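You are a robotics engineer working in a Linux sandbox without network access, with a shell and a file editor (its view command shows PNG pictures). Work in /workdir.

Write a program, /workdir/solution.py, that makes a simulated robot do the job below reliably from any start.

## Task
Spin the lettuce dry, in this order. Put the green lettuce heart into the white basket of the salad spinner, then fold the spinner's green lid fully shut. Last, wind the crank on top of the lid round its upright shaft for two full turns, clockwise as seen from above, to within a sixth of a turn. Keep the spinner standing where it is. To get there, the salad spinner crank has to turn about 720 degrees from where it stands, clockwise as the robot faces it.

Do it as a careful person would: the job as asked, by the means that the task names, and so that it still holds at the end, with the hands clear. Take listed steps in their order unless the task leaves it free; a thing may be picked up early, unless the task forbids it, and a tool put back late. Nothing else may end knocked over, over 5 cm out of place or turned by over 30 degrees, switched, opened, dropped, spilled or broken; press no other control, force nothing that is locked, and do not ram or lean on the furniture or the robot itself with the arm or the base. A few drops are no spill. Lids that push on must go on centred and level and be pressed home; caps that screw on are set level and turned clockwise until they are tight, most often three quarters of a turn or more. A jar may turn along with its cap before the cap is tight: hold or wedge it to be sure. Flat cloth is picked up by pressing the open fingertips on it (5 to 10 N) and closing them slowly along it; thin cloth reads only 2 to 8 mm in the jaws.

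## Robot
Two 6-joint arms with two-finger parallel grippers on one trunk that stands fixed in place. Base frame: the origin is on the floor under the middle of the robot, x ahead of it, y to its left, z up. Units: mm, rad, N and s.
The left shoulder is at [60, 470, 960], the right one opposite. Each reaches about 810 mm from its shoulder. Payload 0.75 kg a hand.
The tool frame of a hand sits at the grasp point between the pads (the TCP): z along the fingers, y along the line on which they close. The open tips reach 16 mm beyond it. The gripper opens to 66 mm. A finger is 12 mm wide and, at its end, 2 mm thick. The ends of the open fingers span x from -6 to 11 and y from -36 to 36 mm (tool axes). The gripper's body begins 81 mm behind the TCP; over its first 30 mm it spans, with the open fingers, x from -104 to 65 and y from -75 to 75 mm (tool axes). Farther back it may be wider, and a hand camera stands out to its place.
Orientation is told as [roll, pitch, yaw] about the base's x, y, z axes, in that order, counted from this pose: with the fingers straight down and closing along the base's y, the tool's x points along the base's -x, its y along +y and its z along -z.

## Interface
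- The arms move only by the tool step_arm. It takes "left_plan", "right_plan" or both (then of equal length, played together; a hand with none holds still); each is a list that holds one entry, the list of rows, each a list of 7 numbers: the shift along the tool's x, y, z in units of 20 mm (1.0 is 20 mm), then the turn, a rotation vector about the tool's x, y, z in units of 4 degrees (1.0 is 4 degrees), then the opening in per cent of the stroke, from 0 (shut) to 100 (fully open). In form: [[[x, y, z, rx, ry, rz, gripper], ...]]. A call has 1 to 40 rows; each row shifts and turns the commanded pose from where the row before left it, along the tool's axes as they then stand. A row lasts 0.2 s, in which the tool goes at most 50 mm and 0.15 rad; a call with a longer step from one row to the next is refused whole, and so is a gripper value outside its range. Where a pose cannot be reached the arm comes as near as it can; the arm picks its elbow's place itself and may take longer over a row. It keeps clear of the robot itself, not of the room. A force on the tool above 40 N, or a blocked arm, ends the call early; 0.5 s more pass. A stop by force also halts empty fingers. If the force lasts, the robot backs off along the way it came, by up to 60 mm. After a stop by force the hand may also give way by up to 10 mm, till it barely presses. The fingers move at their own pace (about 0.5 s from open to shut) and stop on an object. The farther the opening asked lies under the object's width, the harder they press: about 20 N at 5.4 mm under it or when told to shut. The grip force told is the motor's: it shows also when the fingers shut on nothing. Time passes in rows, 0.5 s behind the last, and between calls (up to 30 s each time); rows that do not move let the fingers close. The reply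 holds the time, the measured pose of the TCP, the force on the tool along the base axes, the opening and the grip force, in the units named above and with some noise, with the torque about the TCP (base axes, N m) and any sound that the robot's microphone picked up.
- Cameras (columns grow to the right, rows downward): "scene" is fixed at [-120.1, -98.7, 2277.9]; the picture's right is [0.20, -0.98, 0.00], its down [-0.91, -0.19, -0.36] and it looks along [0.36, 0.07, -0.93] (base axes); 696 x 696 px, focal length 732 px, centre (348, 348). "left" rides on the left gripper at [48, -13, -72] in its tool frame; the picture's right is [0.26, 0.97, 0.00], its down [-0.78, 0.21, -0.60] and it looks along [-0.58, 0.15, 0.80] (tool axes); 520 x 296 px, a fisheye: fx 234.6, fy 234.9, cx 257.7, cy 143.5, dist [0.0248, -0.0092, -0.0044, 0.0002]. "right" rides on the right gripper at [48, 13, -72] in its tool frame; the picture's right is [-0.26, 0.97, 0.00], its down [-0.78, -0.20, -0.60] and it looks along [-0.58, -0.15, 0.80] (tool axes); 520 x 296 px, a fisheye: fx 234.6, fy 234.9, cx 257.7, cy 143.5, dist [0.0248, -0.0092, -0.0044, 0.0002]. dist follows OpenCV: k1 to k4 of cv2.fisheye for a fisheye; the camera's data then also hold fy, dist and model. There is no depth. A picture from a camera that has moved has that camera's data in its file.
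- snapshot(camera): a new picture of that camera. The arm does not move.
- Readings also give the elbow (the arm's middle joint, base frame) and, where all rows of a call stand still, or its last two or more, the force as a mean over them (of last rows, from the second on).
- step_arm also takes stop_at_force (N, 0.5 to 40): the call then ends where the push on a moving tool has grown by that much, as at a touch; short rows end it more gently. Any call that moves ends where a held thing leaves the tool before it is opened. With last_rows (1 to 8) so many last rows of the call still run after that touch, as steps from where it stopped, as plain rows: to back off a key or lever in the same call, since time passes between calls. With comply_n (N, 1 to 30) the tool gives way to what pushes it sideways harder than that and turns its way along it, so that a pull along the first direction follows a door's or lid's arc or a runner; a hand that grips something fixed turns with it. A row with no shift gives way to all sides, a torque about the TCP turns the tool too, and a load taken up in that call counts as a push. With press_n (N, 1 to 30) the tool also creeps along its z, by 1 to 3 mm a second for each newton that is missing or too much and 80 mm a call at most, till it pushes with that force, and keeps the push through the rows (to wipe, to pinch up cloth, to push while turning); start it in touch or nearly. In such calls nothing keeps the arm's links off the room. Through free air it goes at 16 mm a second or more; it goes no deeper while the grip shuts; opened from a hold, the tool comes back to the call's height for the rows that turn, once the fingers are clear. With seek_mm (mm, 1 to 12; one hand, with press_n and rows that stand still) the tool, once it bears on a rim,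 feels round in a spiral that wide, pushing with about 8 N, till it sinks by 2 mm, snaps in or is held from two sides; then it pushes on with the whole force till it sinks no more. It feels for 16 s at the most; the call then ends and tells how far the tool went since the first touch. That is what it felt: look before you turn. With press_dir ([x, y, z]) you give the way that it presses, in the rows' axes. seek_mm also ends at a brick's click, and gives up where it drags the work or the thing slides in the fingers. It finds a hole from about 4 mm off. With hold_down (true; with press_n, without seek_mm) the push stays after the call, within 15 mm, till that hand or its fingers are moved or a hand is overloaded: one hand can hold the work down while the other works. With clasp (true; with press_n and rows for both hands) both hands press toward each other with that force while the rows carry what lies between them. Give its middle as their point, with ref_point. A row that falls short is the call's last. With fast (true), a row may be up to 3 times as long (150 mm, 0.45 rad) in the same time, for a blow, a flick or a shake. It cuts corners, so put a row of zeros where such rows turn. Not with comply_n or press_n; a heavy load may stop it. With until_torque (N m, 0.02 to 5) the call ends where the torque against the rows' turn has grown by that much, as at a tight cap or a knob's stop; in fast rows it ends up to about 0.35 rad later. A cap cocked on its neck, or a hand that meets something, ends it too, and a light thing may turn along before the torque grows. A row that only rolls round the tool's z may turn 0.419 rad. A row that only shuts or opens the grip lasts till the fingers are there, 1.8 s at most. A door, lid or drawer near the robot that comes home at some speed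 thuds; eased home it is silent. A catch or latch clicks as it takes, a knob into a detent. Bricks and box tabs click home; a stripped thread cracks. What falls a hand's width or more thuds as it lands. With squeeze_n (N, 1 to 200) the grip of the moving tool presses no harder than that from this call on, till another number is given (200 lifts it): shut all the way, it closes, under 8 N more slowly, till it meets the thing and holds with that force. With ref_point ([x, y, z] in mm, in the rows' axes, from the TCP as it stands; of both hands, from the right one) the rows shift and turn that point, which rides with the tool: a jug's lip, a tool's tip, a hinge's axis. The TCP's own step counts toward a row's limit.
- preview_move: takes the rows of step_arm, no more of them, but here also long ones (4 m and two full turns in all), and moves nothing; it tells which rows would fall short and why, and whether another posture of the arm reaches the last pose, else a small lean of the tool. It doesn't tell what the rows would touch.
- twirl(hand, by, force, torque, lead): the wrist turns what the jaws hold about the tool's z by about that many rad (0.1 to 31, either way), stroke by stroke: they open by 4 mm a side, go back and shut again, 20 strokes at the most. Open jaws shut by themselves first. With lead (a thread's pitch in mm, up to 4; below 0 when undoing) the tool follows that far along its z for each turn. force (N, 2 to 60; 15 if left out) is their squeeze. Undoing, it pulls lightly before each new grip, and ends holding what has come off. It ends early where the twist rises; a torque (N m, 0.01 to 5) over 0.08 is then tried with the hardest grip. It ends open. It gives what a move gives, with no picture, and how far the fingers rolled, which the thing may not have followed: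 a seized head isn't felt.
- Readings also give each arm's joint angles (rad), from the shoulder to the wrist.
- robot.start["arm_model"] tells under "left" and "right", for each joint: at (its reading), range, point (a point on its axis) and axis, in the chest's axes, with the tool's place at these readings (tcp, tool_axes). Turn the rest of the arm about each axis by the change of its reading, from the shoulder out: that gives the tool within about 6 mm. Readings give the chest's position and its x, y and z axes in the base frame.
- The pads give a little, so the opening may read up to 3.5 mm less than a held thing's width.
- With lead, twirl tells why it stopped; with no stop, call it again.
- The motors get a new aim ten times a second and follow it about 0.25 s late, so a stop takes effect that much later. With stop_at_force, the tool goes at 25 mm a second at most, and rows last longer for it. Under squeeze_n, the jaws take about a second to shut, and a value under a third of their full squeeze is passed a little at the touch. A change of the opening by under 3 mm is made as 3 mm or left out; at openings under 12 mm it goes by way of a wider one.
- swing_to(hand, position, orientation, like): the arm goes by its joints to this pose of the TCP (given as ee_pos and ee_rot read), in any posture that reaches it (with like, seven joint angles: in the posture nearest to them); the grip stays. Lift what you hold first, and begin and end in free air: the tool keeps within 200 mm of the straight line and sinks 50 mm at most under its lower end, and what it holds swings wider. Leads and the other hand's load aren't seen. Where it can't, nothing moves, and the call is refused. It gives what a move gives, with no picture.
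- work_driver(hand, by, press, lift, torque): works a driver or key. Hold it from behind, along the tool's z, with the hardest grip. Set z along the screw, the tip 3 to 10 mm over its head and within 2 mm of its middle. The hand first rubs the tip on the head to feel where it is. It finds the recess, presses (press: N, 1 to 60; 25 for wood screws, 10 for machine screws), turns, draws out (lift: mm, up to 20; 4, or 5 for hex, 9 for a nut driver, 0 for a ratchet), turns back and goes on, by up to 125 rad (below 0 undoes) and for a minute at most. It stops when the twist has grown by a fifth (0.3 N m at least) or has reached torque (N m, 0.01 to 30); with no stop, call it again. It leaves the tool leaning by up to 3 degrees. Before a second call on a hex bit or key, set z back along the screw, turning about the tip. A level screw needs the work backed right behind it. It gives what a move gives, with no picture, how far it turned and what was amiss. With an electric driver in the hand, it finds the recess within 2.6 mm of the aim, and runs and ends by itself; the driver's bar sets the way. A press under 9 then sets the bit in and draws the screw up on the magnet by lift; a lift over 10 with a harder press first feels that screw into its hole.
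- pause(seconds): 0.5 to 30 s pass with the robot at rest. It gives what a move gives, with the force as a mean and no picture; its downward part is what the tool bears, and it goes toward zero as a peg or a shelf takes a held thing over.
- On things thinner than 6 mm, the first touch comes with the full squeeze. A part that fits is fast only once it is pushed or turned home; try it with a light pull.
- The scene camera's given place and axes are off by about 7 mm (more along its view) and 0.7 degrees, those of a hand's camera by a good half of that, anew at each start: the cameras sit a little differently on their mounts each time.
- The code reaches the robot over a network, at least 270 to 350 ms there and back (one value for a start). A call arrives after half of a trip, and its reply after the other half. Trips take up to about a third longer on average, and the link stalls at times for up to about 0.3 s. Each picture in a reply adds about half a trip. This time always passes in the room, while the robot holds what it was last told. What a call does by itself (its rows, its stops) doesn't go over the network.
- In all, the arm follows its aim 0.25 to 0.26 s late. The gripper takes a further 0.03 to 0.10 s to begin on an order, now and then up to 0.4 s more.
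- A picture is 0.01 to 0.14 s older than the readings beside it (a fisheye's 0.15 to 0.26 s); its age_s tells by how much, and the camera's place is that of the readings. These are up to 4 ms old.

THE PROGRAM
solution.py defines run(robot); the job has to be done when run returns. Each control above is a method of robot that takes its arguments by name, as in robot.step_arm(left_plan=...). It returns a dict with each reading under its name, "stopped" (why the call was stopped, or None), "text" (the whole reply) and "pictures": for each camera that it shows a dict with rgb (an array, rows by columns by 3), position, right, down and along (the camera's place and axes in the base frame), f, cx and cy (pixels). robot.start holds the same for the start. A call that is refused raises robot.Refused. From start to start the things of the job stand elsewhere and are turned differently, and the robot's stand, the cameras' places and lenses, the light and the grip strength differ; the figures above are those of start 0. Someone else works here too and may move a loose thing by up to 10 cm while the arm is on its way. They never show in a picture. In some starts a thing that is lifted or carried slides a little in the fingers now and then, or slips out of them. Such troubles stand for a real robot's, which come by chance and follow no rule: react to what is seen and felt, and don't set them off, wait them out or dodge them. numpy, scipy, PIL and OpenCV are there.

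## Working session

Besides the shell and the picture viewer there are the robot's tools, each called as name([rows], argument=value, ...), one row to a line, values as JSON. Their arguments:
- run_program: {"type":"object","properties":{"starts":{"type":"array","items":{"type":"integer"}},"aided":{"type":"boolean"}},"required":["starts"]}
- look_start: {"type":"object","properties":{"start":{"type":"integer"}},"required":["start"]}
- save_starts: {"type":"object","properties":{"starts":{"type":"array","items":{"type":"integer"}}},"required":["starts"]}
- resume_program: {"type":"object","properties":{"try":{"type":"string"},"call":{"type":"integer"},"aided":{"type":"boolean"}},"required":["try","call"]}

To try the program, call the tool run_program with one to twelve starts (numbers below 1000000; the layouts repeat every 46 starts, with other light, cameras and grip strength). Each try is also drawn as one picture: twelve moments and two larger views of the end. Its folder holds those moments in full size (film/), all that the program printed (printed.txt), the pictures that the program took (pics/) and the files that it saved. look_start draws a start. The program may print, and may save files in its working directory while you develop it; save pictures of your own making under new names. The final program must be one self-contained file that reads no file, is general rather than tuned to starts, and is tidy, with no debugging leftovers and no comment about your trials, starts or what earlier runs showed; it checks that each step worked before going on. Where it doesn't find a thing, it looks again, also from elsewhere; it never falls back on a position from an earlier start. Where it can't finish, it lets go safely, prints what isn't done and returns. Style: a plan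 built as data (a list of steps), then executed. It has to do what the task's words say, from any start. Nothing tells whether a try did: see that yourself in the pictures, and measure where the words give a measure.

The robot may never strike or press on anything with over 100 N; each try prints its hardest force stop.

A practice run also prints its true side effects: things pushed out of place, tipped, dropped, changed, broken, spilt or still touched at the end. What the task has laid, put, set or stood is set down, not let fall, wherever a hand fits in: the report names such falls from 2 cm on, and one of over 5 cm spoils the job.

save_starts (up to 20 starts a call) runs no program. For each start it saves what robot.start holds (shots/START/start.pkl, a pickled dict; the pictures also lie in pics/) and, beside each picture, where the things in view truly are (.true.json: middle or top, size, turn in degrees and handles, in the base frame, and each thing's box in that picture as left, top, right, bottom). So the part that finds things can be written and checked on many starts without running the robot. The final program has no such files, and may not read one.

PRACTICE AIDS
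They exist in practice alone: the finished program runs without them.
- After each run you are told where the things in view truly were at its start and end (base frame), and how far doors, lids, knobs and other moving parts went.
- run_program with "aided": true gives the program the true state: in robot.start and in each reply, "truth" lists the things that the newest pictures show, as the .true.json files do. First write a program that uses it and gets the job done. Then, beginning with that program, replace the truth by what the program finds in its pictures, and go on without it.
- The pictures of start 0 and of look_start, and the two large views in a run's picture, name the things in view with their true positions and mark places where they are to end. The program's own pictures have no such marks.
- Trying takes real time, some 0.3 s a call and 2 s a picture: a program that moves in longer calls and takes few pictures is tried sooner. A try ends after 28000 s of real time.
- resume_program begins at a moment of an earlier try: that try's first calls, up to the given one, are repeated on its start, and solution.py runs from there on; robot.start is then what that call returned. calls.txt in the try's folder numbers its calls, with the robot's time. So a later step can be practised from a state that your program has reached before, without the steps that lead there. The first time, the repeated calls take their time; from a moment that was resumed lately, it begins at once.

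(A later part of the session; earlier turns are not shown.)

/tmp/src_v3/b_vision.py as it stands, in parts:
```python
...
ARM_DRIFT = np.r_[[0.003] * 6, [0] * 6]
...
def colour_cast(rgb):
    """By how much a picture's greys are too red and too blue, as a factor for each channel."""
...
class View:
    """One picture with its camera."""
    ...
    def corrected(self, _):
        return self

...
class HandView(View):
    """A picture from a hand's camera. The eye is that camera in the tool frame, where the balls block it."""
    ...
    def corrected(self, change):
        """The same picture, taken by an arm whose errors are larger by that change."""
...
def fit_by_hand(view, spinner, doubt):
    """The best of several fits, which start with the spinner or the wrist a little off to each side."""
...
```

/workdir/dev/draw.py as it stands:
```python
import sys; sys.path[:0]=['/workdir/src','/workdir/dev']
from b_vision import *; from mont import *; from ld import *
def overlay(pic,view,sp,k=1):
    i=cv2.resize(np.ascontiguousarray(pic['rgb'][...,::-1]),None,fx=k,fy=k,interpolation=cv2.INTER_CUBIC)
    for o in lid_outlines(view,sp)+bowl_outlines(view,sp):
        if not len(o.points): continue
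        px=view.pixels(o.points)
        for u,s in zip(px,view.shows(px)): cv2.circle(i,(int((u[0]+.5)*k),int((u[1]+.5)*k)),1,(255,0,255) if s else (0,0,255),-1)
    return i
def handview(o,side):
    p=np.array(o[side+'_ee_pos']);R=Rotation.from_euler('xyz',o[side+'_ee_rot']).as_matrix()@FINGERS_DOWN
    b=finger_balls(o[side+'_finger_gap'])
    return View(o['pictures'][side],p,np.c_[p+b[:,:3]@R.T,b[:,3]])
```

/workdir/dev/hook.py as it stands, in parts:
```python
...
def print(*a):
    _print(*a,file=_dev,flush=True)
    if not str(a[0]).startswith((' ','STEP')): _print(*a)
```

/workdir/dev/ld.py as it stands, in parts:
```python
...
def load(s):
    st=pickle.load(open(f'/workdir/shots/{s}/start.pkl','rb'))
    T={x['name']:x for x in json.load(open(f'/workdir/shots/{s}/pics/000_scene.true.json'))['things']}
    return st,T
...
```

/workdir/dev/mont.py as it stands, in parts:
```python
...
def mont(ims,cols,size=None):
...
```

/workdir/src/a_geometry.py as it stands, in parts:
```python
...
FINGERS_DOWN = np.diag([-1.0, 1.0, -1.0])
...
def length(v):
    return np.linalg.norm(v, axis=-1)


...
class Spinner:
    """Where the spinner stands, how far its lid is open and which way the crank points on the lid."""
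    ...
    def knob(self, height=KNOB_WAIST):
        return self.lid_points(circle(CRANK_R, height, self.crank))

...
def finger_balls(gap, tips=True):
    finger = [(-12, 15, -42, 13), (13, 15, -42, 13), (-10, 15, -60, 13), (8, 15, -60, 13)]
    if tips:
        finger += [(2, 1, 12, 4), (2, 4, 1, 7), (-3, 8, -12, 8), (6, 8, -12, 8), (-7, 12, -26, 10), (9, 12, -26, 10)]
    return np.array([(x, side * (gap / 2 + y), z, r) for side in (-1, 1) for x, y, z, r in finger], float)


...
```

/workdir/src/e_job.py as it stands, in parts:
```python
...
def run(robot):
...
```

```bash
cd /workdir && cat src/a_geometry.py && cat src/b_vision.py
```

```text
"""Put the lettuce into the salad spinner, fold the lid shut and wind the crank two turns.

The scene camera finds the things, the hand cameras refine their places just before each grip, and
every hand pose is chosen by searching for reach and clearance. Units: mm, rad, N; base frame.
"""
import copy
from collections import namedtuple
from dataclasses import dataclass, replace

import cv2
import numpy as np
from scipy import ndimage
from scipy.spatial.transform import Rotation

# The salad spinner. Its own frame has the origin under the bowl's middle and +y toward the hinge.
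TABLE_Z = 750.0
BOWL_R, BOWL_TOP, FOOT_R, FOOT_Z = 114.5, 862.0, 104.0, 767.0
RING_R, RING_Z = 100.0, 853.0
FLOOR_R, FLOOR_Z = 75.5, 760.0
HINGE_Y, HINGE_Z = 125.0, 874.0
LID_OPEN = np.radians(95)
# Parts of the lid, from its middle: x along the hinge, y toward the hinge, z out of the top face.
LID_R, LID_UNDER, LID_TOP = 115.0, -14.0, -3.0
BAR_Y, BAR_Z, BAR_HALF, BAR_R = -139.0, -8.5, 25.0, 5.0
CRANK_R, KNOB_R, KNOB_FOOT, KNOB_WAIST, KNOB_TOP = 50.0, 12.0, 30.0, 52.0, 69.0
LETTUCE_Z, LETTUCE_HALF, LETTUCE_R = 768.0, 38.0, 18.0

# The robot.
UPPER_ARM, FOREARM, HAND, STROKE = 305.9, 300.0, 200.0, 66.0
PLATE_FRONT, PLATE_TOP = 182.0, 835.0
JOINT_LOW = np.array([-2.0, -1.2, 0.30, -2.8, 0.25, -2.9])
JOINT_HIGH = np.array([2.0, 1.40, 2.70, 2.8, 2.10, 2.9])
STRETCHED = 0.9
# How far the joints trail their aim, and how much more a rising shoulder does for each mm of reach.
FRICTION, SAG = np.array([0.005, 0.002, 0.005, 0.004, 0.004, 0.005]), 7e-5
FINGERS_DOWN = np.diag([-1.0, 1.0, -1.0])
UP = np.array([0.0, 0.0, 1.0])
NO_BALLS = np.zeros((0, 4))


class Trouble(Exception):
    """A step did not work out."""


class Stuck(Exception):
    """A hand cannot leave without dragging the spinner along."""


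# ---------------------------------------------------------------- geometry

def turn(axis, angle):
    """Rotation matrices about axis 0, 1 or 2 for an array of angles."""
    angle = np.asarray(angle, float)
    i, j = (axis + 1) % 3, (axis + 2) % 3
    m = np.zeros(angle.shape + (3, 3))
    m[..., axis, axis] = 1
    m[..., i, i] = m[..., j, j] = np.cos(angle)
    m[..., j, i] = np.sin(angle)
    m[..., i, j] = -m[..., j, i]
    return m


def from_rotvec(v):
    return Rotation.from_rotvec(v).as_matrix()


def to_rotvec(m):
    return Rotation.from_matrix(m).as_rotvec()


def rotated(m, v):
    return (m @ np.asarray(v, float)[..., None])[..., 0]


def length(v):
    return np.linalg.norm(v, axis=-1)


def unit(v):
    return v / (length(v)[..., None] + 1e-12)


def wrapped(angle):
    return (angle + np.pi) % (2 * np.pi) - np.pi


def xyz(x, y, z):
    return np.stack(np.broadcast_arrays(x, y, z), -1).astype(float)


def circle(radius, z, angles):
    return xyz(radius * np.cos(angles), radius * np.sin(angles), z)


def grid(*axes):
    """All combinations of the values, as one flat array for each axis."""
    return [a.ravel() for a in np.meshgrid(*axes, indexing="ij")]


def leaning(toward, tilt, yaw):
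    """Tool axes turned by yaw, then with the fingers leant from straight down toward a bearing."""
    return turn(2, toward) @ turn(1, -tilt) @ turn(2, yaw - toward) @ FINGERS_DOWN


def corner_distance(a, b):
    """Signed distance to the quadrant in which a and b are both negative."""
    return np.hypot(np.maximum(a, 0), np.maximum(b, 0)) + np.minimum(np.maximum(a, b), 0)


def rod_distance(points, a, b):
    a, d = np.asarray(a, float), np.subtract(b, a)
    along = np.clip((points - a) @ d / (d @ d), 0, 1)
    return length(points - a - along[..., None] * d)


@dataclass(frozen=True)
class Spinner:
    """Where the spinner stands, how far its lid is open and which way the crank points on the lid."""
    at: np.ndarray
    yaw: float
    lid: float = LID_OPEN
    crank: float = 0.0

    def body_points(self, local):
        return local @ turn(2, self.yaw).T + self.at

    def lid_frame(self):
        axes = turn(2, self.yaw) @ turn(0, -self.lid)
        return self.body_points(xyz(0, HINGE_Y, HINGE_Z)) - HINGE_Y * axes[:, 1], axes

    def lid_points(self, local):
        origin, axes = self.lid_frame()
        return local @ axes.T + origin

    def bar(self):
        return self.lid_points(xyz(0, BAR_Y, BAR_Z))

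    def knob(self, height=KNOB_WAIST):
        return self.lid_points(circle(CRANK_R, height, self.crank))

    def distance(self, points, skip=()):
        """Signed distance from the points to the spinner, without the parts named in skip."""
        own = points - self.at
        r, z = np.hypot(own[..., 0], own[..., 1]), own[..., 2]
        d = corner_distance(np.abs(r - 105) - 10, z - BOWL_TOP)
        origin, axes = self.lid_frame()
        own = (points - origin) @ axes
        r, z = np.hypot(own[..., 0], own[..., 1]), own[..., 2]
        half = (LID_TOP - LID_UNDER) / 2
        d = np.minimum(d, corner_distance(r - LID_R, np.abs(z - LID_UNDER - half) - half))
        if "handle" not in skip:
            loop = rod_distance(own, (-BAR_HALF, BAR_Y + 5, BAR_Z), (BAR_HALF, BAR_Y + 5, BAR_Z))
            d = np.minimum(d, loop - 2 * BAR_R)
        if "crank" not in skip:
            foot, top = (circle(CRANK_R, h, self.crank) for h in (KNOB_FOOT, KNOB_TOP - 8))
            d = np.minimum(d, rod_distance(own, foot, top) - KNOB_R)
            d = np.minimum(d, rod_distance(own, (0, 0, 20), foot - 8 * UP) - 9)
        return d


# ---------------------------------------------------------------- the arm's kinematics and shape

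def arm_frames(shoulder, q):
    """Elbow, wrist, TCP and tool axes for joint angles (base, shoulder, elbow, three of the wrist)."""
    upper = turn(2, q[..., 0]) @ turn(1, q[..., 1])
    fore = upper @ turn(1, q[..., 2])
    axes = fore @ turn(2, q[..., 3]) @ turn(1, q[..., 4]) @ turn(2, q[..., 5])
    elbow = shoulder + UPPER_ARM * upper[..., 2]
    wrist = elbow + FOREARM * fore[..., 2]
    return elbow, wrist, wrist + HAND * axes[..., 2], axes


def arm_joints(shoulder, tcp, axes):
    """Joint angles for tool poses, elbow up. Out of reach gives a nearly straight elbow."""
    w = tcp - HAND * axes[..., 2] - shoulder
    out = np.hypot(w[..., 0], w[..., 1])
    base = np.arctan2(w[..., 1], w[..., 0])
    cosine = (length(w) ** 2 - UPPER_ARM ** 2 - FOREARM ** 2) / (2 * UPPER_ARM * FOREARM)
    elbow = np.arccos(np.clip(cosine, -1, np.cos(0.2)))
    lift = np.arctan2(out, w[..., 2]) - np.arctan2(FOREARM * np.sin(elbow), UPPER_ARM + FOREARM * np.cos(elbow))
    m = np.swapaxes(turn(2, base) @ turn(1, lift + elbow), -1, -2) @ axes
    return np.stack([base, lift, elbow, np.arctan2(m[..., 1, 2], m[..., 0, 2]),
                     np.arccos(np.clip(m[..., 2, 2], -1, 1)), np.arctan2(m[..., 2, 1], -m[..., 2, 0])], -1)


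def joint_slack(q):
    return np.minimum(q - JOINT_LOW, JOINT_HIGH - q).min(-1)


def gripper_balls(camera_y):
    """The gripper's rail, motor, cameras and wrist as balls (x, y, z, radius) in its tool frame."""
    rail = [(x, y, -81, 17) for x in (-25, -2) for y in (-60, -30, 0, 30, 60)]
    return np.array(rail + [(-15, 0, -112, 32), (-55, 0, -120, 18), (-90, 0, -112, 32), (48, camera_y, -76, 18),
                            (26, camera_y, -80, 12), (0, 0, -150, 33), (0, 0, -176, 33)], float)


def finger_balls(gap, tips=True):
    finger = [(-12, 15, -42, 13), (13, 15, -42, 13), (-10, 15, -60, 13), (8, 15, -60, 13)]
    if tips:
        finger += [(2, 1, 12, 4), (2, 4, 1, 7), (-3, 8, -12, 8), (6, 8, -12, 8), (-7, 12, -26, 10), (9, 12, -26, 10)]
    return np.array([(x, side * (gap / 2 + y), z, r) for side in (-1, 1) for x, y, z, r in finger], float)


def arm_balls(shoulder, q, hand):
    """Middles and radii of balls that cover the arm and the given hand."""
    elbow, wrist, tcp, axes = arm_frames(shoulder, q)
    along = np.linspace(0, 1, 9)[:, None]
    middles = [tcp[..., None, :] + hand[:, :3] @ np.swapaxes(axes, -1, -2),
               wrist[..., None, :] + along * (elbow - wrist)[..., None, :],
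               elbow[..., None, :] + along[1:5] * (shoulder - elbow)[..., None, :]]
    radii = np.r_[hand[:, 3], 40, 44, 42, 36, 32, 32, 32, 38, 46, 42, 38, 38, 38]
    return np.concatenate(middles, -2), radii


def clearance(shoulder, q, hand, spinner, skip=(), balls=()):
    """Least distance from the arm to the table, the base plate, the spinner and the given balls."""
    middles, radii = arm_balls(shoulder, q, hand)
    d = corner_distance(middles[..., 0] - PLATE_FRONT, middles[..., 2] - PLATE_TOP) - 8
    if "table" not in skip:
        d = np.minimum(d, middles[..., 2] - TABLE_Z)
    if spinner is not None:
        d = np.minimum(d, spinner.distance(middles, skip))
    for ball in balls:
        d = np.minimum(d, length(middles - ball[:3]) - ball[3])
    return (d - radii).min(-1)


def too_low(tcp):
    """By how much a hand is below the height that keeps it over unknown things and the chairs beside the table."""
    astray = np.maximum(tcp[..., 0] - 600, 0) + np.maximum(np.abs(tcp[..., 1]) - 340, 0)
    return np.maximum(np.minimum(870 + 2 * astray, 1100) - tcp[..., 2], 0)
from a_geometry import *  # BUILD-DROP


# ---------------------------------------------------------------- seeing

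# The likely errors of an arm: of its six joint readings, and of its camera's place and turn on the hand.
ARM_DOUBT = np.r_[[0.02] * 3, [0.045] * 3, 4, 4, 5, [0.007] * 3]
# How much they change from one posture to the next.
ARM_DRIFT = np.r_[[0.003] * 6, [0] * 6]
# The likely errors of the spinner's x, y, z and turn, by what has happened since it was measured.
SEARCHED, FOUND, FOLDED, WOUND = (np.array(doubt, float) for doubt in
                                  ((50, 50, 10, 0.3), (14, 14, 2, 0.02), (15, 15, 0.3, 0.2), (3, 3, 0.1, 0.03)))
# The room's greys lean a little toward brown.
USUAL_TINT = np.array([0.055, 0.0, -0.065])


def colour_cast(rgb):
    """By how much a picture's greys are too red and too blue, as a factor for each channel."""
    pixels = rgb[::3, ::3].reshape(-1, 3)
    pixels = pixels[(pixels.min(1) > 35) & (pixels.max(1) < 245)]
    tints, grey = np.log(pixels / pixels[:, 1:2]), np.zeros(3)
    for _ in range(4):
        grey = np.median(np.r_[tints[length(tints - grey) < 0.25], [grey]], 0)
    return np.exp(grey - USUAL_TINT)


class View:
    """One picture with its camera."""

    def __init__(self, picture, cast=None):
        self.position = np.array(picture["position"], float)
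        self.axes = np.array([picture["right"], picture["down"], picture["along"]], float).T
        self.focal = np.array([picture["f"], picture.get("fy", picture["f"])], float)
        self.middle = np.array([picture["cx"], picture["cy"]], float)
        self.fisheye = picture.get("dist")
        self.blockers = NO_BALLS
        rgb = cv2.GaussianBlur(np.asarray(picture["rgb"], np.float32), (0, 0), 0.7)
        self.cast = colour_cast(rgb) if cast is None else cast
        r, g, b = np.moveaxis(rgb / self.cast, -1, 0)
        self.size = np.array(g.shape[::-1])
        self.green = np.clip(np.minimum(3 * (g - r), g - b) / (g + 25) * 4 - 0.15, 0, 1)
        self.wood = np.clip(np.minimum(3 * (r - g), r - b) / (r + 25) * 4 - 0.15, 0, 1) - self.green
        pale = np.sqrt(np.minimum(g, np.minimum(r, b)))
        self.white = pale / np.percentile(pale, 99)

    def corrected(self, _):
        return self

    def own(self, balls):
        """The balls in the camera's own frame."""
        return np.c_[(balls[:, :3] - self.position) @ self.axes, balls[:, 3]]

    def bent(self, angle):
        return 1 + sum(k * angle ** (2 * i + 2) for i, k in enumerate(self.fisheye))

    def pixels(self, points):
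        own = (points - self.position) @ self.axes
        if self.fisheye is None:
            return own[..., :2] / np.maximum(own[..., 2:], 1) * self.focal + self.middle
        side = length(own[..., :2]) + 1e-9
        angle = np.minimum(np.arctan2(side, own[..., 2]), 1.5)
        return own[..., :2] * (angle * self.bent(angle) / side)[..., None] * self.focal + self.middle

    def rays(self, pixels):
        flat = (pixels - self.middle) / self.focal
        if self.fisheye is None:
            return unit(xyz(flat[..., 0], flat[..., 1], 1) @ self.axes.T)
        angle = radius = length(flat)
        for _ in range(5):
            angle = radius / self.bent(angle)
        flat = unit(flat) * np.sin(angle)[..., None]
        return xyz(flat[..., 0], flat[..., 1], np.cos(angle)) @ self.axes.T

    def on_level(self, pixels, z):
        rays = self.rays(pixels)
        return self.position + rays * (z - self.position[2]) / np.minimum(rays[..., 2:], -1e-3)

    def shows(self, pixels):
        """Which pixels lie inside the picture and beside the camera's own fingers."""
        free = np.all((pixels > 2) & (pixels < self.size - 3), -1)
        if self.fisheye is not None:
            free &= length(pixels - self.middle) < 0.49 * self.size[0]
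            rays = self.rays(pixels) @ self.axes
            free &= np.all(length(np.cross(rays[..., None, :], self.blockers[:, :3])) > self.blockers[:, 3] + 2, -1)
        return free

    def sample(self, channel, pixels):
        return ndimage.map_coordinates(channel, np.moveaxis(pixels[..., ::-1], -1, 0), order=1, mode="nearest")

    def lid_in_line(self, spinner, points, margin=0.0, before=False):
        """Which lines of sight to the points meet the lid's disc (with before: on their way there)."""
        origin, axes = spinner.lid_frame()
        eye, way = (self.position - origin) @ axes, (points - self.position) @ axes
        met = np.zeros(points.shape[:-1], bool)
        for height in np.linspace(LID_UNDER - margin, LID_TOP + margin, 5):
            share = (height - eye[2]) / np.where(np.abs(way[..., 2]) < 1e-6, 1e-6, way[..., 2])
            inside = length(eye[:2] + share[..., None] * way[..., :2]) < LID_R + margin
            met |= inside & (share > 0) & ((share < 1) | (not before))
        return met


class HandView(View):
    """A picture from a hand's camera. The eye is that camera in the tool frame, where the balls block it."""

    def __init__(self, picture, shoulder, eye, balls):
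        super().__init__(picture, eye.cast)
        axes = self.axes @ eye.axes.T
        self.joints = arm_joints(shoulder, self.position - axes @ eye.position, axes)
        self.shoulder, self.eye, self.blockers = shoulder, eye, eye.own(balls)
        self.error = np.zeros(len(ARM_DOUBT))

    def corrected(self, change):
        """The same picture, taken by an arm whose errors are larger by that change."""
        view = copy.copy(self)
        view.error = self.error + change
        tcp, axes = arm_frames(self.shoulder, self.joints + view.error[:6])[2:]
        view.position = tcp + axes @ (self.eye.position + view.error[6:9])
        view.axes = axes @ from_rotvec(view.error[9:]) @ self.eye.axes
        return view


# Points of an outline, the way along it, the way out of the part, and what marks it in a picture.
Outline = namedtuple("Outline", "points along out channel ridge on_lid")


def drum_outline(eye, radii, heights, count):
    """Silhouette of an upright drum seen from eye: its points, the way along it and the way out."""
    angles = np.arange(count) * 2 * np.pi / count
    out = circle(1, 0, angles)
    slant = unit(out + UP * (radii[0] - radii[1]) / (heights[1] - heights[0]))
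    faces_eye = np.sum(slant * (eye - circle(radii[1], heights[1], angles)), -1) > 0
    upper = faces_eye != (eye[2] > np.mean(heights))
    points = circle(np.where(upper, radii[1], radii[0]), np.where(upper, heights[1], heights[0]), angles)
    return points, np.cross(UP, out), slant + np.where(upper, 1, -1)[:, None] * UP


def bowl_outlines(view, spinner):
    """The bowl's silhouette, the basket's white ring and the edge of its floor."""
    eye = (view.position - spinner.at) @ turn(2, spinner.yaw)
    angles = np.arange(48) * np.pi / 24
    out = circle(1, 0, angles)
    floor = circle(FLOOR_R, FLOOR_Z, angles)
    at_rim = floor + (eye - floor) * (RING_Z - FLOOR_Z) / (eye[2] - FLOOR_Z)
    seen = length(at_rim[:, :2]) < RING_R - 8
    parts = [(drum_outline(eye, (FOOT_R, BOWL_R), (FOOT_Z, BOWL_TOP), 48), False),
             ((circle(RING_R, RING_Z, angles), np.cross(UP, out), out), True),
             ((floor[seen], np.cross(UP, out[seen]), out[seen]), False)]
    axes = turn(2, spinner.yaw)
    return [Outline(spinner.body_points(points), along @ axes.T, out @ axes.T, "white", ridge, False)
            for (points, along, out), ridge in parts]


def lid_outlines(view, spinner):
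    """The silhouettes of the lid's disc and of its handle."""
    origin, axes = spinner.lid_frame()
    eye = (view.position - origin) @ axes
    points, along, out = drum_outline(eye, (LID_R, LID_R), (LID_UNDER, LID_TOP), 90)
    clear = np.abs(points[:, 0]) > 24
    disc = Outline(spinner.lid_points(points[clear]), along[clear] @ axes.T, out[clear] @ axes.T, "green", False, True)
    legs = xyz(np.repeat([-BAR_HALF, BAR_HALF], 3), BAR_Y + np.tile([8, 12, 16], 2), BAR_Z)
    middles = np.tile(np.r_[xyz(np.linspace(-17, 17, 8), BAR_Y, BAR_Z), legs], (2, 1))
    along = np.tile(np.repeat(np.eye(3)[:2], [8, 6], 0), (2, 1))
    out = unit(np.cross(along, eye - middles)) * np.repeat([1, -1], 14)[:, None]
    clear = ~view.lid_in_line(spinner, spinner.lid_points(middles + (BAR_R + 2) * out), 1.0)
    points, along, out = (middles + BAR_R * out)[clear], along[clear], out[clear]
    return [disc, Outline(spinner.lid_points(points), along @ axes.T, out @ axes.T, "green", False, True)]


def across(view, outline):
    """Unit vectors across an outline and across the line of sight, pointing out of the part."""
    way = unit(np.cross(outline.along, outline.points - view.position))
    return way * np.sign(np.sum(way * outline.out, -1))[:, None]


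def contrast(view, outline, shifts, width):
    """For each shift of the outline, by how much its inside outshines its outside."""
    if not len(outline.points):
        return np.zeros(len(shifts))
    points, step = outline.points + shifts[:, None], width * across(view, outline)
    channel = getattr(view, outline.channel)
    inner, outer = view.pixels(points - step), view.pixels(points + step)
    seen = np.all((outer > 0) & (outer < view.size), -1)
    return np.mean((view.sample(channel, inner) - view.sample(channel, outer)) * seen, -1)


def edge_matches(view, spinner, outline, reach):
    """Look across an outline for its edge: points, pixels found, pixel normals, and how many were in view."""
    pixels = view.pixels(outline.points)
    way = unit(view.pixels(outline.points + outline.along) - pixels)
    normal = way[:, ::-1] * [1, -1]
    scale = np.sum(normal * (view.pixels(outline.points + across(view, outline)) - pixels), -1)
    normal *= np.sign(scale)[:, None]
    seen = view.shows(pixels)
    if not outline.on_lid:
        seen &= ~view.lid_in_line(spinner, outline.points, 4.0, before=True)
    offsets = np.arange(-reach, reach + 0.1, 0.5)
    line = pixels[:, None] + offsets[:, None] * normal[:, None]
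    width = np.maximum(np.abs(scale) * 5, 2) if outline.ridge else np.full(len(scale), 1.5)
    step = width[:, None, None] * normal[:, None]
    channel = getattr(view, outline.channel)
    inner, outer = view.sample(channel, line - step), view.sample(channel, line + step)
    answer = inner - outer
    if outline.ridge:
        answer = view.sample(channel, line) - (inner + outer + np.abs(answer) / 2) / 2
    best = np.argmax(answer * np.exp(-0.5 * (offsets / reach) ** 2), 1)
    rows = np.arange(len(best))
    found = line[rows, best]
    good = seen & view.shows(found) & (answer[rows, best] > (0.2 if outline.on_lid else 0.04))
    return outline.points[good], found[good], normal[good], seen.sum()


Fit = namedtuple("Fit", "spinner view lid_share bowl_share count change information surprise")
# Which unknown a fit starts off from its guess, from what doubt on, and by how many times that doubt.
FIT_STARTS = ((0, 8, [1.3]), (1, 8, [1.3]), (3, 0.05, [0.8, 1.6, 2.4]), (7, 0.02, [1.4]), (8, 0.02, [1.4]))


def fit_spinner(first_view, first, doubt, reach, change=0.0):
    """Move the spinner's model onto its edges in a picture, searching reach pixels round them.

    This changes the spinner's place and turn and, for a hand's view, the errors of that arm, each as
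    far as their covariance, the doubt, allows.
    """
    def take(change):
        return first_view.corrected(change[4:]), replace(first, at=first.at + change[:3], yaw=first.yaw + change[3])

    steps, known = 1e-3 * np.sqrt(np.diag(doubt)), np.linalg.inv(doubt)
    change = change + np.zeros(len(doubt))
    for reach in np.geomspace(reach, 3, 8):
        view, spinner = take(change)
        outlines = [o for o in lid_outlines(view, spinner) + bowl_outlines(view, spinner) if len(o.points)]
        matches = [edge_matches(view, spinner, o, reach) for o in outlines]
        points, found, normal = (np.concatenate([m[i] for m in matches]) for i in range(3))
        local = (points - spinner.at) @ turn(2, spinner.yaw)

        def misses(change):
            view, spinner = take(change)
            return np.sum((view.pixels(spinner.body_points(local)) - found) * normal, -1)

        miss = misses(change)
        slope = np.stack([misses(change + step) - miss for step in np.diag(steps)], -1) / steps
        for _ in range(4):
            weighted = slope.T / (1 + (miss / max(1.0, reach / 5)) ** 2) / max(2.5, reach / 2) ** 2
            change = change - np.linalg.solve(weighted @ slope + known, weighted @ miss + known @ change)
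            miss = misses(change)
    fitting = np.abs(miss) < 1.5
    on_lid = np.concatenate([np.full(len(m[0]), o.on_lid) for o, m in zip(outlines, matches)])
    shares = []
    for part in (True, False):
        in_view = sum(m[3] for o, m in zip(outlines, matches) if o.on_lid == part)
        shares.append(np.sum(fitting & (on_lid == part)) / max(20, in_view))
    view, spinner = take(change)
    return Fit(spinner, view, *shares, int(fitting.sum()), change, weighted @ slope, change @ known @ change)


def fit_by_hand(view, spinner, doubt):
    """The best of several fits, which start with the spinner or the wrist a little off to each side."""
    starts = [0.0]
    for index, enough, sizes in FIT_STARTS:
        spread = np.sqrt(doubt[index, index])
        starts += [side * size * doubt[index] / spread for size in sizes for side in (-1, 1) if spread > enough]
    fits = [fit_spinner(view, spinner, doubt, 8)] + [fit_spinner(view, spinner, doubt, 22, start) for start in starts]
    return max(fits, key=lambda fit: fit.count - fit.surprise / 2)


def crank_angle(view, spinner):
    """The crank's angle on the lid at which the wooden knob shows best, and how well it shows."""
    origin, axes = spinner.lid_frame()
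    eye = (view.position - origin) @ axes
    shifts = xyz(*grid(np.arange(-9, 10, 1.5), [-2, 0, 2]), 0)
    finds = []
    for angle in np.arange(54) * np.pi / 27:
        foot, moves = circle(CRANK_R, 0, angle), shifts @ turn(2, angle).T
        if view.lid_in_line(spinner, spinner.lid_points(foot + KNOB_TOP * UP), before=True):
            continue
        points, along, out = drum_outline(eye - foot, (KNOB_R - 2, KNOB_R), (KNOB_FOOT, KNOB_TOP), 24)
        outline = Outline(spinner.lid_points(points + foot), along @ axes.T, out @ axes.T, "wood", False, True)
        score = np.mean([contrast(view, outline, moves @ axes.T, width) for width in (1.5, 3, 6)], 0)
        x, y, _ = foot + moves[np.argmax(score)]
        finds.append((np.arctan2(y, x), score.max()))
    return max(finds, key=lambda find: find[1], default=(0.0, 0.0))


def search_spinner(view, lid):
    """Search the whole table top for the spinner: the bowl's circle first, then the lid round it."""
    xs, ys = np.arange(220, 780, 8.0), np.arange(-440, 440, 8.0)
    probe = Spinner(xyz(450, 0, 0), 0.0, lid)
    places = xyz(*grid(xs, ys), 0)
    if lid > 0:
        rim, _, floor = bowl_outlines(view, probe)
        score = 2 * contrast(view, rim, places - probe.at, 8) + contrast(view, floor, places - probe.at, 8)
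    else:
        score = contrast(view, lid_outlines(view, probe)[0], places - probe.at, 8)
    score = score.reshape(len(xs), len(ys))
    peaks = np.flatnonzero(score == ndimage.maximum_filter(score, 7))
    shifts = xyz(*grid([-8, 0, 8], [-8, 0, 8]), 0)
    guesses = []
    for peak in peaks[np.argsort(-score.ravel()[peaks])[:4]]:
        for yaw in np.arange(0, 2 * np.pi, 0.07):
            guess = Spinner(places[peak], yaw, lid)
            disc, handle = (contrast(view, o, shifts, 5) for o in lid_outlines(view, guess))
            guesses.append((score.ravel()[peak] + np.max(disc + 0.3 * handle), guess))
    return max(guesses, key=lambda g: g[0])[1]


Leafy = namedtuple("Leafy", "middle heading size ray angle")


def green_things(view, spinner, level):
    """Green patches other than the lid, as they would lie at a level: middle, heading and size."""
    labels, count = ndimage.label(ndimage.binary_opening(view.green > 0.4))
    things = []
    for label in range(1, count + 1):
        pixels = np.argwhere(labels == label)[:, ::-1].astype(float)
        if len(pixels) < 25:
            continue
        if spinner is not None:
            margin = 12.0 if view.fisheye is not None else 7.0
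            hinge = spinner.body_points(xyz(0, HINGE_Y - 5, HINGE_Z - 12))
            rays = view.rays(pixels)
            mine = view.lid_in_line(spinner, view.position + rays, margin)
            for part in (hinge, spinner.bar()):
                mine |= length(np.cross(rays, part - view.position)) < 28 + margin
            pixels = pixels[~mine]
        if len(pixels) < 25:
            continue
        rays = view.rays(pixels)
        ray = unit(rays.mean(0))
        middle = view.on_level(view.pixels(view.position + ray), level)
        slant = ray[:2] / min(ray[2], -0.05)
        aside = (rays / (rays @ ray)[:, None] - ray) * length(middle - view.position)
        shadow = np.cov((aside[:, :2] - np.outer(aside[:, 2], slant)).T)
        spread, ways = np.linalg.eigh(shadow - np.outer(slant, slant) * (0.9 * LETTUCE_R) ** 2 / 4)
        things.append(Leafy(middle, np.arctan2(ways[1, 1], ways[0, 1]), 4 * np.sqrt(np.maximum(spread[::-1], 8)), ray,
                            4 * np.linalg.eigvalsh(np.cov(rays.T))[-1] ** 0.5))
    return things


def spot_lettuce(view, spinner, level=LETTUCE_Z, near=None, within=np.inf):
    """The green patch that is most like the lettuce in size, or None."""
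    def misfit(thing):
        return length(np.log(thing.size / [70, 42])) + (0 if near is None else length(thing.middle - near) / 300)

    things = [t for t in green_things(view, spinner, level)
              if 25 < t.size[0] < 130 and 10 < t.size[1] < 85 and 100 < t.middle[0] < 900 and abs(t.middle[1]) < 700
              and (near is None or length(t.middle - near) < within)]
    return min(things, key=misfit, default=None)


def held_middle(view, expected):
    """Where the lettuce in the other hand is: the point on its line of sight nearest to the expected one."""
    far = length(expected - view.position)
    rays = [thing.ray for thing in green_things(view, None, 0.0) if 20 < thing.angle * far < 110]
    misses = [length(view.position + far * ray - expected) for ray in rays]
    if min(misses, default=np.inf) > 45:
        raise Trouble("the lettuce does not show in the other hand")
    ray = rays[int(np.argmin(misses))]
    print("  held", (view.position + ray * (ray @ (expected - view.position)) - expected).round(1))  # DEV
    return view.position + ray * (ray @ (expected - view.position))
```

```bash
cd /workdir && cat dev/showlog.py; cat dev/t_cover.py; ls runs/026_start211/pics | head -40; grep -n "lean\|LEAN\|KNOB_PENALTY" /tmp/src_v3/d_choose.py | head -20
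```

```text
import sys,pickle; sys.path[:0]=['/workdir/src','/workdir/dev']
from draw import *
run=sys.argv[1]; log=pickle.load(open(run+'/log.pkl','rb'))
sel=[int(a) for a in sys.argv[2:]]
ims=[]
for d in log:
    for cam,p in d['pictures'].items():
        if sel and d['n'] not in sel: continue
        if not sel and cam=='scene': continue
        i=np.ascontiguousarray(p['rgb'][...,::-1]).copy()
        cv2.putText(i,f"{d['n']} {cam}",(5,20),0,0.6,(0,0,255),2); ims.append(i)
cv2.imwrite('/tmp/log.png',mont(ims,3))
print([(d['n'],list(d['pictures'])) for d in log])
import sys,time; sys.path[:0]=['/workdir/src','/workdir/dev']
from e_job import *; from ld import *
from multiprocessing import Pool
np.set_printoptions(legacy='1.25',suppress=True,linewidth=170)
class Rb: pass
def one(s):
    st,T=load(s%36); x,y,yaw=true_pose(T)
    if s>=36:
        r=np.random.default_rng(s); x+=r.uniform(-40,40); y+=r.uniform(-40,40); yaw+=r.uniform(-.35,.35)
    sp=Spinner(np.array([x,y,0]),yaw); rb=Rb(); rb.start=st
    cs=[choose_lid_hold(Arm(rb,a),sp,part) for a in('left','right') for part in PINCHES]
    c=max(cs,key=lambda c:c.score); part,hold=c.detail; a=c.arm
    return c.score,yaw,f"{s} {round(x)} {round(y)} {round(np.degrees(yaw))} {a.side} {part} {c.score:.0f} num {np.round(np.degrees(hold.__closure__[0].cell_contents[:4]))}"
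with Pool(4) as p:
    for _,_,l in sorted(p.map(one,range(36)),key=lambda r:r[1]): print(l)
    R=sorted(p.map(one,range(36,336))); print(np.percentile([r[0] for r in R],[2,5,10,25,50]))
    for r in R[:25]: print(r[2])
000_left.json
000_left.png
000_right.json
000_right.png
000_scene.json
000_scene.png
001_scene.json
001_scene.png
002_scene.json
002_scene.png
004_right.json
004_right.png
007_right.json
007_right.png
012_right.json
012_right.png
015_right.json
015_right.png
017_right.json
017_right.png
020_right.json
020_right.png
025_scene.json
025_scene.png
030_right.json
030_right.png
041_right.json
041_right.png
045_right.json
045_right.png
048_right.json
048_right.png
049_right.json
049_right.png
063_scene.json
063_scene.png
065_right.json
065_right.png
069_left.json
069_left.png
55:        axes = leaning(bearing(arm, middle) + toward, tilt, bearing(arm, middle) + yaw)
81:        axes = leaning(toward, tilt, lettuce.heading + skew) @ flipped(flip)
109:        axes = leaning(bearing(arm, floor) + toward, tilt, yaw)
138:        middle, axes = xyz(x, y, z), leaning(toward, tilt, yaw)
166:def lid_hold(spinner, part, lid, roll, lean, flip):
167:    """The pose that pinches the lid's handle or the crank's knob, rolled round it and leant along it."""
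170:    axes = spinner.lid_frame()[1] @ rolled @ turn(1, lean) @ flipped(flip)
176:    def pose_at(spinner, lid, roll, more_roll, lean, more_lean, flip):
178:        return lid_hold(spinner, part, lid, roll + more_roll * done, lean + more_lean * done, flip)
181:        roll, more_roll, lean, more_lean, _ = numbers = np.array(numbers)
182:        steepest = np.maximum(np.abs(lean), np.abs(lean + more_lean))
183:        score = -6 * np.abs(more_roll) - 10 * np.abs(more_lean) - 8 * steepest ** 2
209:    strain = arm.strain(Pose(tcp[:, None], leaning(toward[:, None], tilts, toward[:, None])))
211:    return Pose(tcp, leaning(toward, tilt, spinner.yaw + crank) @ flipped(flip))
231:    strain = arm.strain(Pose(poses.tcp, leaning(toward, tilt, toward)))
```

```bash
cd /workdir && python3 - <<'E'
import pickle,cv2,numpy as np,sys
sys.path[:0]=['src','dev']
from draw import mont
ims=[]
for s,ns in ((211,(45,48,49)),(195,None),(196,None),(206,None),(210,None),(186,None)):
    log=pickle.load(open(f'runs/026_start{s}/log.pkl','rb'))
    # consecutive same-cam snapshots = knob look
    L=[d for d in log]
    for i in range(1,len(L)):
        if L[i]['n']==L[i-1]['n']+1 and list(L[i]['pictures'])==list(L[i-1]['pictures']) and 'scene' not in L[i]['pictures']:
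            for d in (L[i-2],L[i]):
                cam,p=list(d['pictures'].items())[0]
                im=np.ascontiguousarray(p['rgb'][...,::-1]).copy(); cv2.putText(im,f"{s} {d['n']} {cam}",(5,20),0,0.6,(0,0,255),2); ims.append(im)
            break
cv2.imwrite('/tmp/a.png',mont(ims,4))
E
```

```text
(no output)
```

View /tmp/a.png

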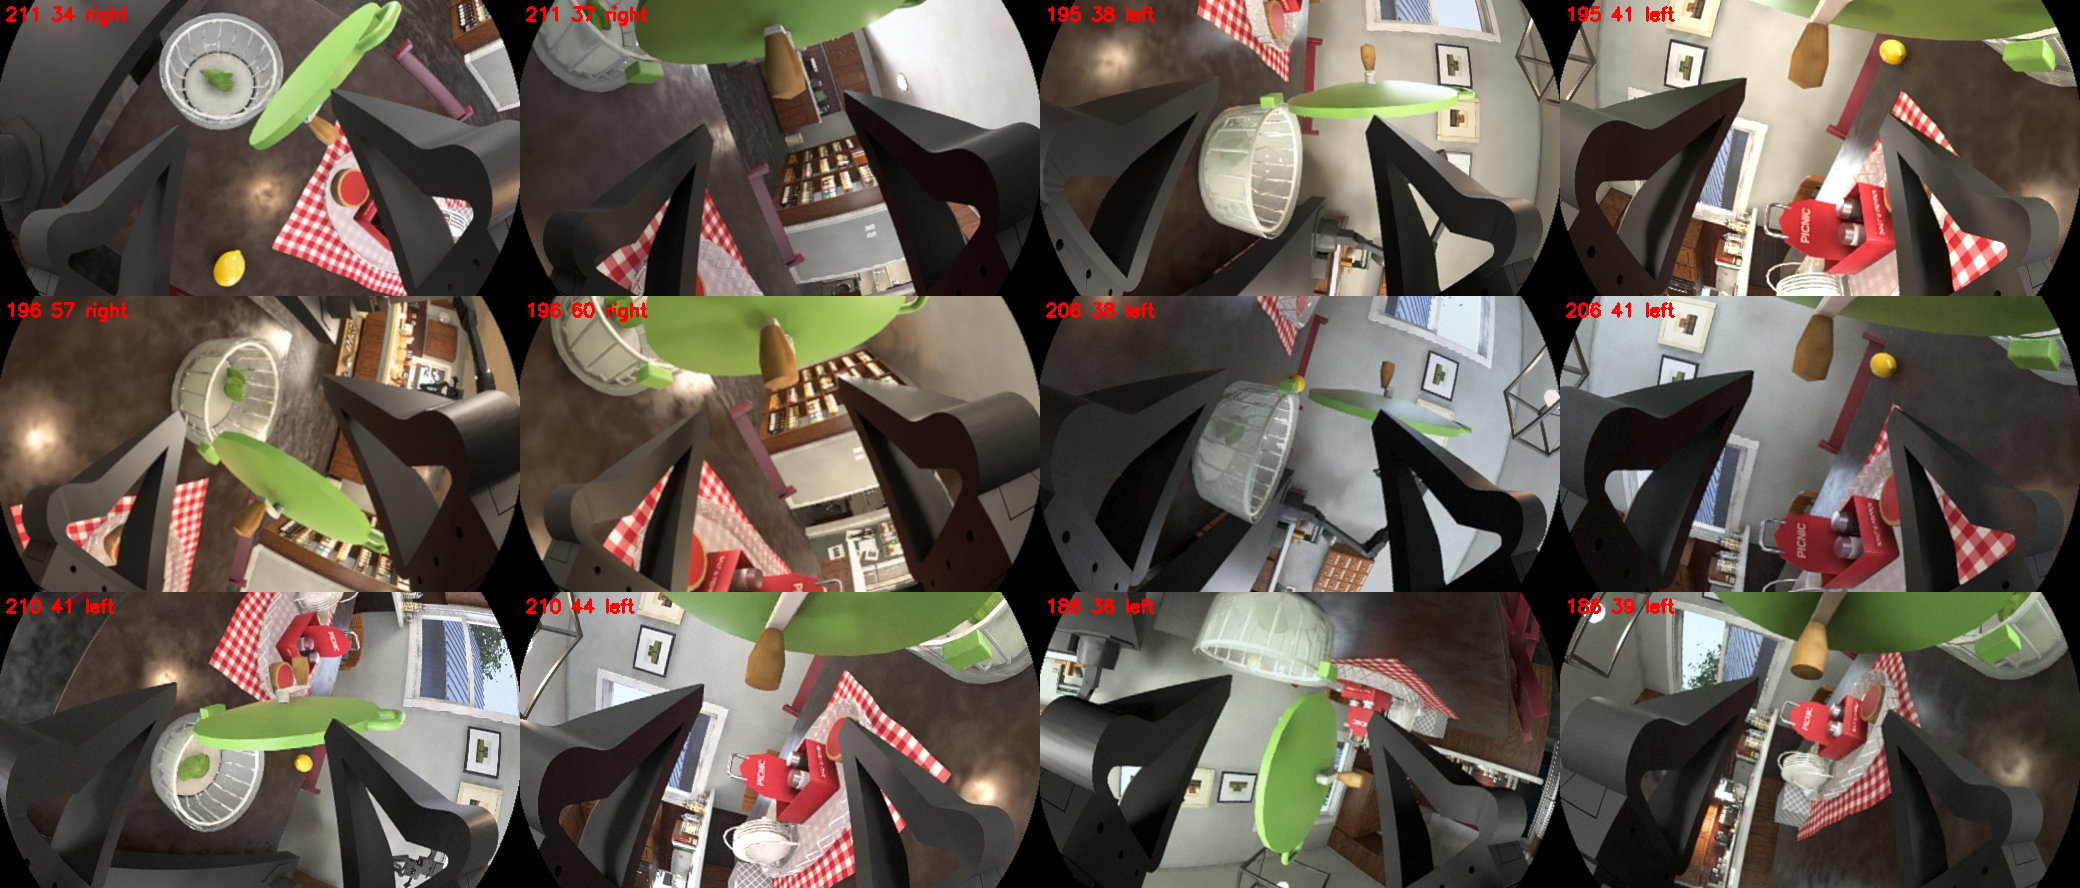

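```bash
cd /workdir && cat dev/draw.py | head -40; cat dev/t_rel.py | head -30; cat > dev/t_knob2.py <<'E'
import sys,pickle,glob; sys.path[:0]=['/workdir/src','/workdir/dev']
from e_job import *
from draw import mont
np.set_printoptions(legacy='1.25',suppress=True,linewidth=200)
class Rb: pass
def views(run):
    """hand views of a run with the estimated spinner and the true lid/crank"""
    log=pickle.load(open(run+'/log.pkl','rb'))
    s=int(run.split('start')[1]); 
    from ld import load
    return log
E
python3 - <<'E'
import pickle
log=pickle.load(open('/workdir/runs/026_start211/log.pkl','rb'))
d=[d for d in log if d['n']==37][0]
print(d.keys()); print(d['pictures']['right'].keys()); print(d['truth'])
E
cat dev/ld.py
```

```text
import sys; sys.path[:0]=['/workdir/src','/workdir/dev']
from b_vision import *; from mont import *; from ld import *
def overlay(pic,view,sp,k=1):
    i=cv2.resize(np.ascontiguousarray(pic['rgb'][...,::-1]),None,fx=k,fy=k,interpolation=cv2.INTER_CUBIC)
    for o in lid_outlines(view,sp)+bowl_outlines(view,sp):
        if not len(o.points): continue
        px=view.pixels(o.points)
        for u,s in zip(px,view.shows(px)): cv2.circle(i,(int((u[0]+.5)*k),int((u[1]+.5)*k)),1,(255,0,255) if s else (0,0,255),-1)
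    return i
def handview(o,side):
    p=np.array(o[side+'_ee_pos']);R=Rotation.from_euler('xyz',o[side+'_ee_rot']).as_matrix()@FINGERS_DOWN
    b=finger_balls(o[side+'_finger_gap'])
    return View(o['pictures'][side],p,np.c_[p+b[:,:3]@R.T,b[:,3]])
import sys,json,glob; sys.path[:0]=['/workdir/src','/workdir/dev']
from draw import *; from c_arm import *
import pickle
np.set_printoptions(legacy='1.25',suppress=True,linewidth=170)
def go(run,orig,side,lid,c,yaw,pos,rot,gap):
    f=glob.glob(f'/workdir/runs/{run}/pics/*{side}.png')[-1]; pic=json.load(open(f[:-4]+'.json')); pic['rgb']=cv2.imread(f)[...,::-1]
    log=pickle.load(open(f'/workdir/runs/{orig[0]}/log.pkl','rb')); err=[d for d in log if d['n']<=orig[1] and 'error' in d][-1]['error'][side]
    R=Rotation.from_euler('xyz',rot).as_matrix()@FINGERS_DOWN
    eye=View(pic); eye.position=(eye.position-pos)@R; eye.axes=R.T@eye.axes
    sh=np.array([60,470*(1 if side=='left' else -1),960.])
    v=HandView(pic,sh,eye,finger_balls(gap)).corrected(err)
    yaw=np.radians(yaw); sp=Spinner(np.r_[np.array(c)-8*np.array([-np.sin(yaw),np.cos(yaw)]),0],yaw,np.radians(lid))
    fit=fit_by_hand(v,sp,np.diag(np.r_[10,10,10,.1,[.001]*3,[.02]*3,[.1]*3,[.001]*3]**2))
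    tcp,ax=arm_frames(sh,fit.view.joints+fit.view.error[:6])[2:]; o,la=fit.spinner.lid_frame()
    print(run,fit.count,fit.change[:4].round(2),'tcp in lid',((tcp-o)@la).round(1),'tip',((tcp+16*ax[:,2]-o)@la).round(1),'z',(ax[:,2]@la).round(2),'y',(ax[:,1]@la).round(2))
    return overlay(pic,fit.view,fit.spinner,2)
ims=[go('024_start147',('020_start147',47),'right',0,(301,-32),-166,[261.3,119.2,864.1],[0.106,-0.218,0.246],6.4),
go('025_start147',('020_start147',47),'right',12.2,(298,-35),-163,[254.4,108.9,920.0],[0.108,-0.218,0.234],21.6),
go('022_start148',('020_start148',57),'left',93,(323,-12),-175,[331.3,-143.2,1142.5],[-0.969,-0.105,0.166],5.7),
go('021_start148',('020_start148',57),'left',45.5,(319,18),-174,[310.3,85.8,1053.0],[-1.154,-0.084,0.215],4.9),
go('023_start148',('020_start148',57),'left',41.5,(308,75),-175,[297.6,157.4,1045.1],[-1.263,-0.054,0.213],22.6)]
cv2.imwrite('/tmp/a.png',mont(ims,2))
dict_keys(['stopped', 'time_s', 'left_ee_pos', 'left_ee_rot', 'left_ft_force', 'left_torque', 'left_finger_gap', 'left_finger_force', 'left_joint angles', 'left_elbow', 'right_ee_pos', 'right_ee_rot', 'right_ft_force', 'right_torque', 'right_finger_gap', 'right_finger_force', 'right_joint angles', 'right_elbow', "right joints allow a turn about the tool's z of", 'chest position', 'chest axes', 'truth', 'pictures', 'n', 'spinner', 'doubt', 'error', 'load'])
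dict_keys(['position', 'right', 'down', 'along', 'f', 'cx', 'cy', 'fy', 'dist', 'model', 'age_s', 'rgb'])
[{'name': 'lettuce heart', 'centre': [361.0, -65.0, 774.0], 'corners': [[393.0, -76.0, 762.0], [396.0, -55.0, 766.0], [323.0, -62.0, 769.0], [317.0, -73.0, 779.0]], 'top_z': 795.0}, {'name': 'salad spinner', 'centre': [373.0, -69.0, 806.0], 'size': [230.0, 240.0, 112.0], 'yaw': -97.0, 'tilt': 0, 'foot_top_z': [750.0, 862.0]}, {'name': 'salad spinner lid', 'centre': [495.0, -85.0, 1001.0], 'handles': [[504.0, -86.0, 1139.0]], 'moves': 'turns', 'axis': [0.13, 0.99, 0.0], 'pivot': [489.0, -84.0, 874.0], 'now': 95.0, 'shut_open': [0.0, 95.0]}, {'name': 'salad spinner crank', 'centre': [532.0, -128.0, 996.0], 'handles': [[542.0, -141.0, 995.0]], 'moves': 'turns', 'axis': [0.99, -0.13, -0.09], 'pivot': [507.0, -86.0, 998.0], 'now': 0.0, 'shut_open': [0.0, 360.0]}, {'name': 'cork coaster', 'centre': [746.0, -130.0, 786.0], 'size': [94.0, 94.0, 7.0], 'yaw': -70.0, 'tilt': 0, 'foot_top_z': [783.0, 790.0]}, {'name': 'cork coaster', 'centre': [746.0, -130.0, 779.0], 'size': [94.0, 94.0, 7.0], 'yaw': -89.0, 'tilt': 0, 'foot_top_z': [776.0, 783.0]}, {'name': 'lemon', 'centre': [571.0, -407.0, 779.0], 'corners': [[600.0, -399.0, 776.0], [570.0, -362.0, 776.0], [543.0, -412.0, 781.0], [571.0, -448.0, 781.0]], 'top_z': 807.0}, {'name': 'cork coaster', 'centre': [746.0, -130.0, 772.0], 'size': [94.0, 94.0, 7.0], 'yaw': -97.0, 'tilt': 0, 'foot_top_z': [769.0, 776.0]}, {'name': 'cork coaster', 'centre': [746.0, -130.0, 765.0], 'size': [94.0, 94.0, 7.0], 'yaw': -78.0, 'tilt': 0, 'foot_top_z': [762.0, 769.0]}, {'name': 'cork coaster', 'centre': [746.0, -130.0, 758.0], 'size': [94.0, 94.0, 7.0], 'yaw': -81.0, 'tilt': 0, 'foot_top_z': [755.0, 762.0]}, {'name': 'salad spinner basket', 'centre':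 [365.0, -68.0, 774.0], 'moves': 'turns', 'axis': [0.0, 0.0, 1.0], 'pivot': [365.0, -68.0, 754.0], 'now': 0.1, 'shut_open': [0.0, 360.0]}, {'name': 'pepper shaker', 'centre': [847.0, -167.0, 804.0], 'size': [39.0, 39.0, 90.0], 'yaw': -102.0, 'tilt': 0, 'foot_top_z': [759.0, 849.0]}, {'name': 'salt shaker', 'centre': [858.0, -116.0, 804.0], 'size': [39.0, 39.0, 90.0], 'yaw': -102.0, 'tilt': 0, 'foot_top_z': [759.0, 849.0]}, {'name': 'table caddy', 'centre': [892.0, -150.0, 863.0], 'size': [120.0, 170.0, 215.0], 'yaw': -102.0, 'tilt': 0, 'foot_top_z': [755.0, 970.0], 'handles': [[892.0, -150.0, 965.0]]}, {'name': 'oval serving tray', 'centre': [930.0, -130.0, 774.0], 'size': [300.0, 525.0, 46.0], 'yaw': -90.0, 'tilt': 0, 'foot_top_z': [751.0, 797.0]}]
import json,pickle,numpy as np
def load(s):
    st=pickle.load(open(f'/workdir/shots/{s}/start.pkl','rb'))
    T={x['name']:x for x in json.load(open(f'/workdir/shots/{s}/pics/000_scene.true.json'))['things']}
    return st,T
def true_pose(T):
    ax=np.array(T['salad spinner lid']['axis']); yaw=np.radians(T['salad spinner']['yaw'])
    return np.r_[np.array(T['salad spinner']['centre'][:2])-8*np.array([-np.sin(yaw),np.cos(yaw)]),yaw]
```

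```bash
cd /workdir && cat > dev/knobset.py <<'E'
"""Collect (view, spinner, true crank, true lid) for all hand pictures of aided runs -> /tmp/knobset.pkl"""
import sys,pickle,glob,os; sys.path[:0]=['/workdir/src','/workdir/dev']
from e_job import *
from multiprocessing import Pool
def one(run):
    out=[]
    try: log=pickle.load(open(run+'/log.pkl','rb'))
    except Exception: return out
    casts={}
    for i,d in enumerate(log):
        cam,p=list(d['pictures'].items())[0]
        if cam=='scene' or not d.get('truth') or not d.get('spinner') or 'error' not in d: continue
        T={t['name']:t for t in d['truth']}
        if 'salad spinner crank' not in T or 'salad spinner lid' not in T: continue
        if len(d['error'][cam])!=12 or d['doubt'].shape!=(28,28): continue
        if cam not in casts:
            f=f'{run}/pics/000_{cam}.png'
            if not os.path.exists(f): return out
            casts[cam]=colour_cast(cv2.GaussianBlur(cv2.imread(f)[...,::-1].astype(np.float32),(0,0),0.7))
        sp=Spinner(**d['spinner']); lid=T['salad spinner lid']['now']
        if abs(np.degrees(sp.lid)-lid)>2: continue
        R=Rotation.from_euler('xyz',d[cam+'_ee_rot']).as_matrix()@FINGERS_DOWN
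        eye=View(p,casts[cam]); eye.position=(eye.position-d[cam+'_ee_pos'])@R; eye.axes=R.T@eye.axes
        sh=np.array([60,470*(1 if cam=='left' else -1),960.])
        gap=d[cam+'_finger_gap']
        v=HandView(p,sh,eye,np.r_[finger_balls(gap),d['load'][cam]+[0,0,0,12]]).corrected(d['error'][cam])
        own=np.r_[:4,4+12*(cam=='right')+np.arange(12)]
        again=i and log[i-1]['n']==d['n']-1 and cam in log[i-1]['pictures']
        if not again:
            if sp.lid and length(v.position-sp.knob())>330: continue
            fit=fit_by_hand(v,sp,d['doubt'][np.ix_(own,own)]+np.diag(np.r_[np.zeros(4),ARM_DRIFT]**2))
            if fit.count<20: continue
            v,sp=fit.view,fit.spinner
        if gap<55 and not sp.lid: continue
        out.append(dict(run=os.path.basename(run),n=d['n'],cam=cam,rgb=p['rgb'],cast=casts[cam],pic={k:x for k,x in p.items() if k!='rgb'},pos=v.position,axes=v.axes,blockers=v.blockers,sp=dict(sp.__dict__),again=bool(again),
                        crank=T['salad spinner crank']['now'],lid=lid,yaw=T.get('salad spinner',{}).get('yaw')))
    return out
if __name__=='__main__':
    with Pool(4) as p: R=sum(p.map(one,sorted(glob.glob('/workdir/runs/0*')),1),[])
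    pickle.dump(R,open('/tmp/knobset.pkl','wb')); print(len(R),sum(r['lid']>50 for r in R),sum(r['again'] for r in R))
E
nproc; time OMP_NUM_THREADS=1 python3 dev/knobset.py
```

```text
2multiprocessing.pool.RemoteTraceback: 
"""
Traceback (most recent call last):
  File "/workdir/dev/knobset.py", line 11, in one
    cam,p=list(d['pictures'].items())[0]
               ~^^^^^^^^^^^^
TypeError: tuple indices must be integers or slices, not str
"""

The above exception was the direct cause of the following exception:

Traceback (most recent call last):
  File "/workdir/dev/knobset.py", line 39, in <module>
    with Pool(4) as p: R=sum(p.map(one,sorted(glob.glob('/workdir/runs/0*')),1),[])
                             ~~~~~^^^^^^^^^^^^^^^^^^^^^^^^^^^^^^^^^^^^^^^^^^^^^
TypeError: tuple indices must be integers or slices, not str

real	2m6.802s
user	4m7.464s
sys	0m1.390s
```

```bash
cd /workdir && sed -i "s/    casts={}/    casts={}\n    if not log or not isinstance(log[0],dict): return out/" dev/knobset.py && sed -i 's/Pool(4)/Pool(2)/' dev/knobset.py && time OMP_NUM_THREADS=1 python3 dev/knobset.py
```

```text
917 384 25
real	2m1.527s
user	3m55.432s
sys	0m1.908s
```

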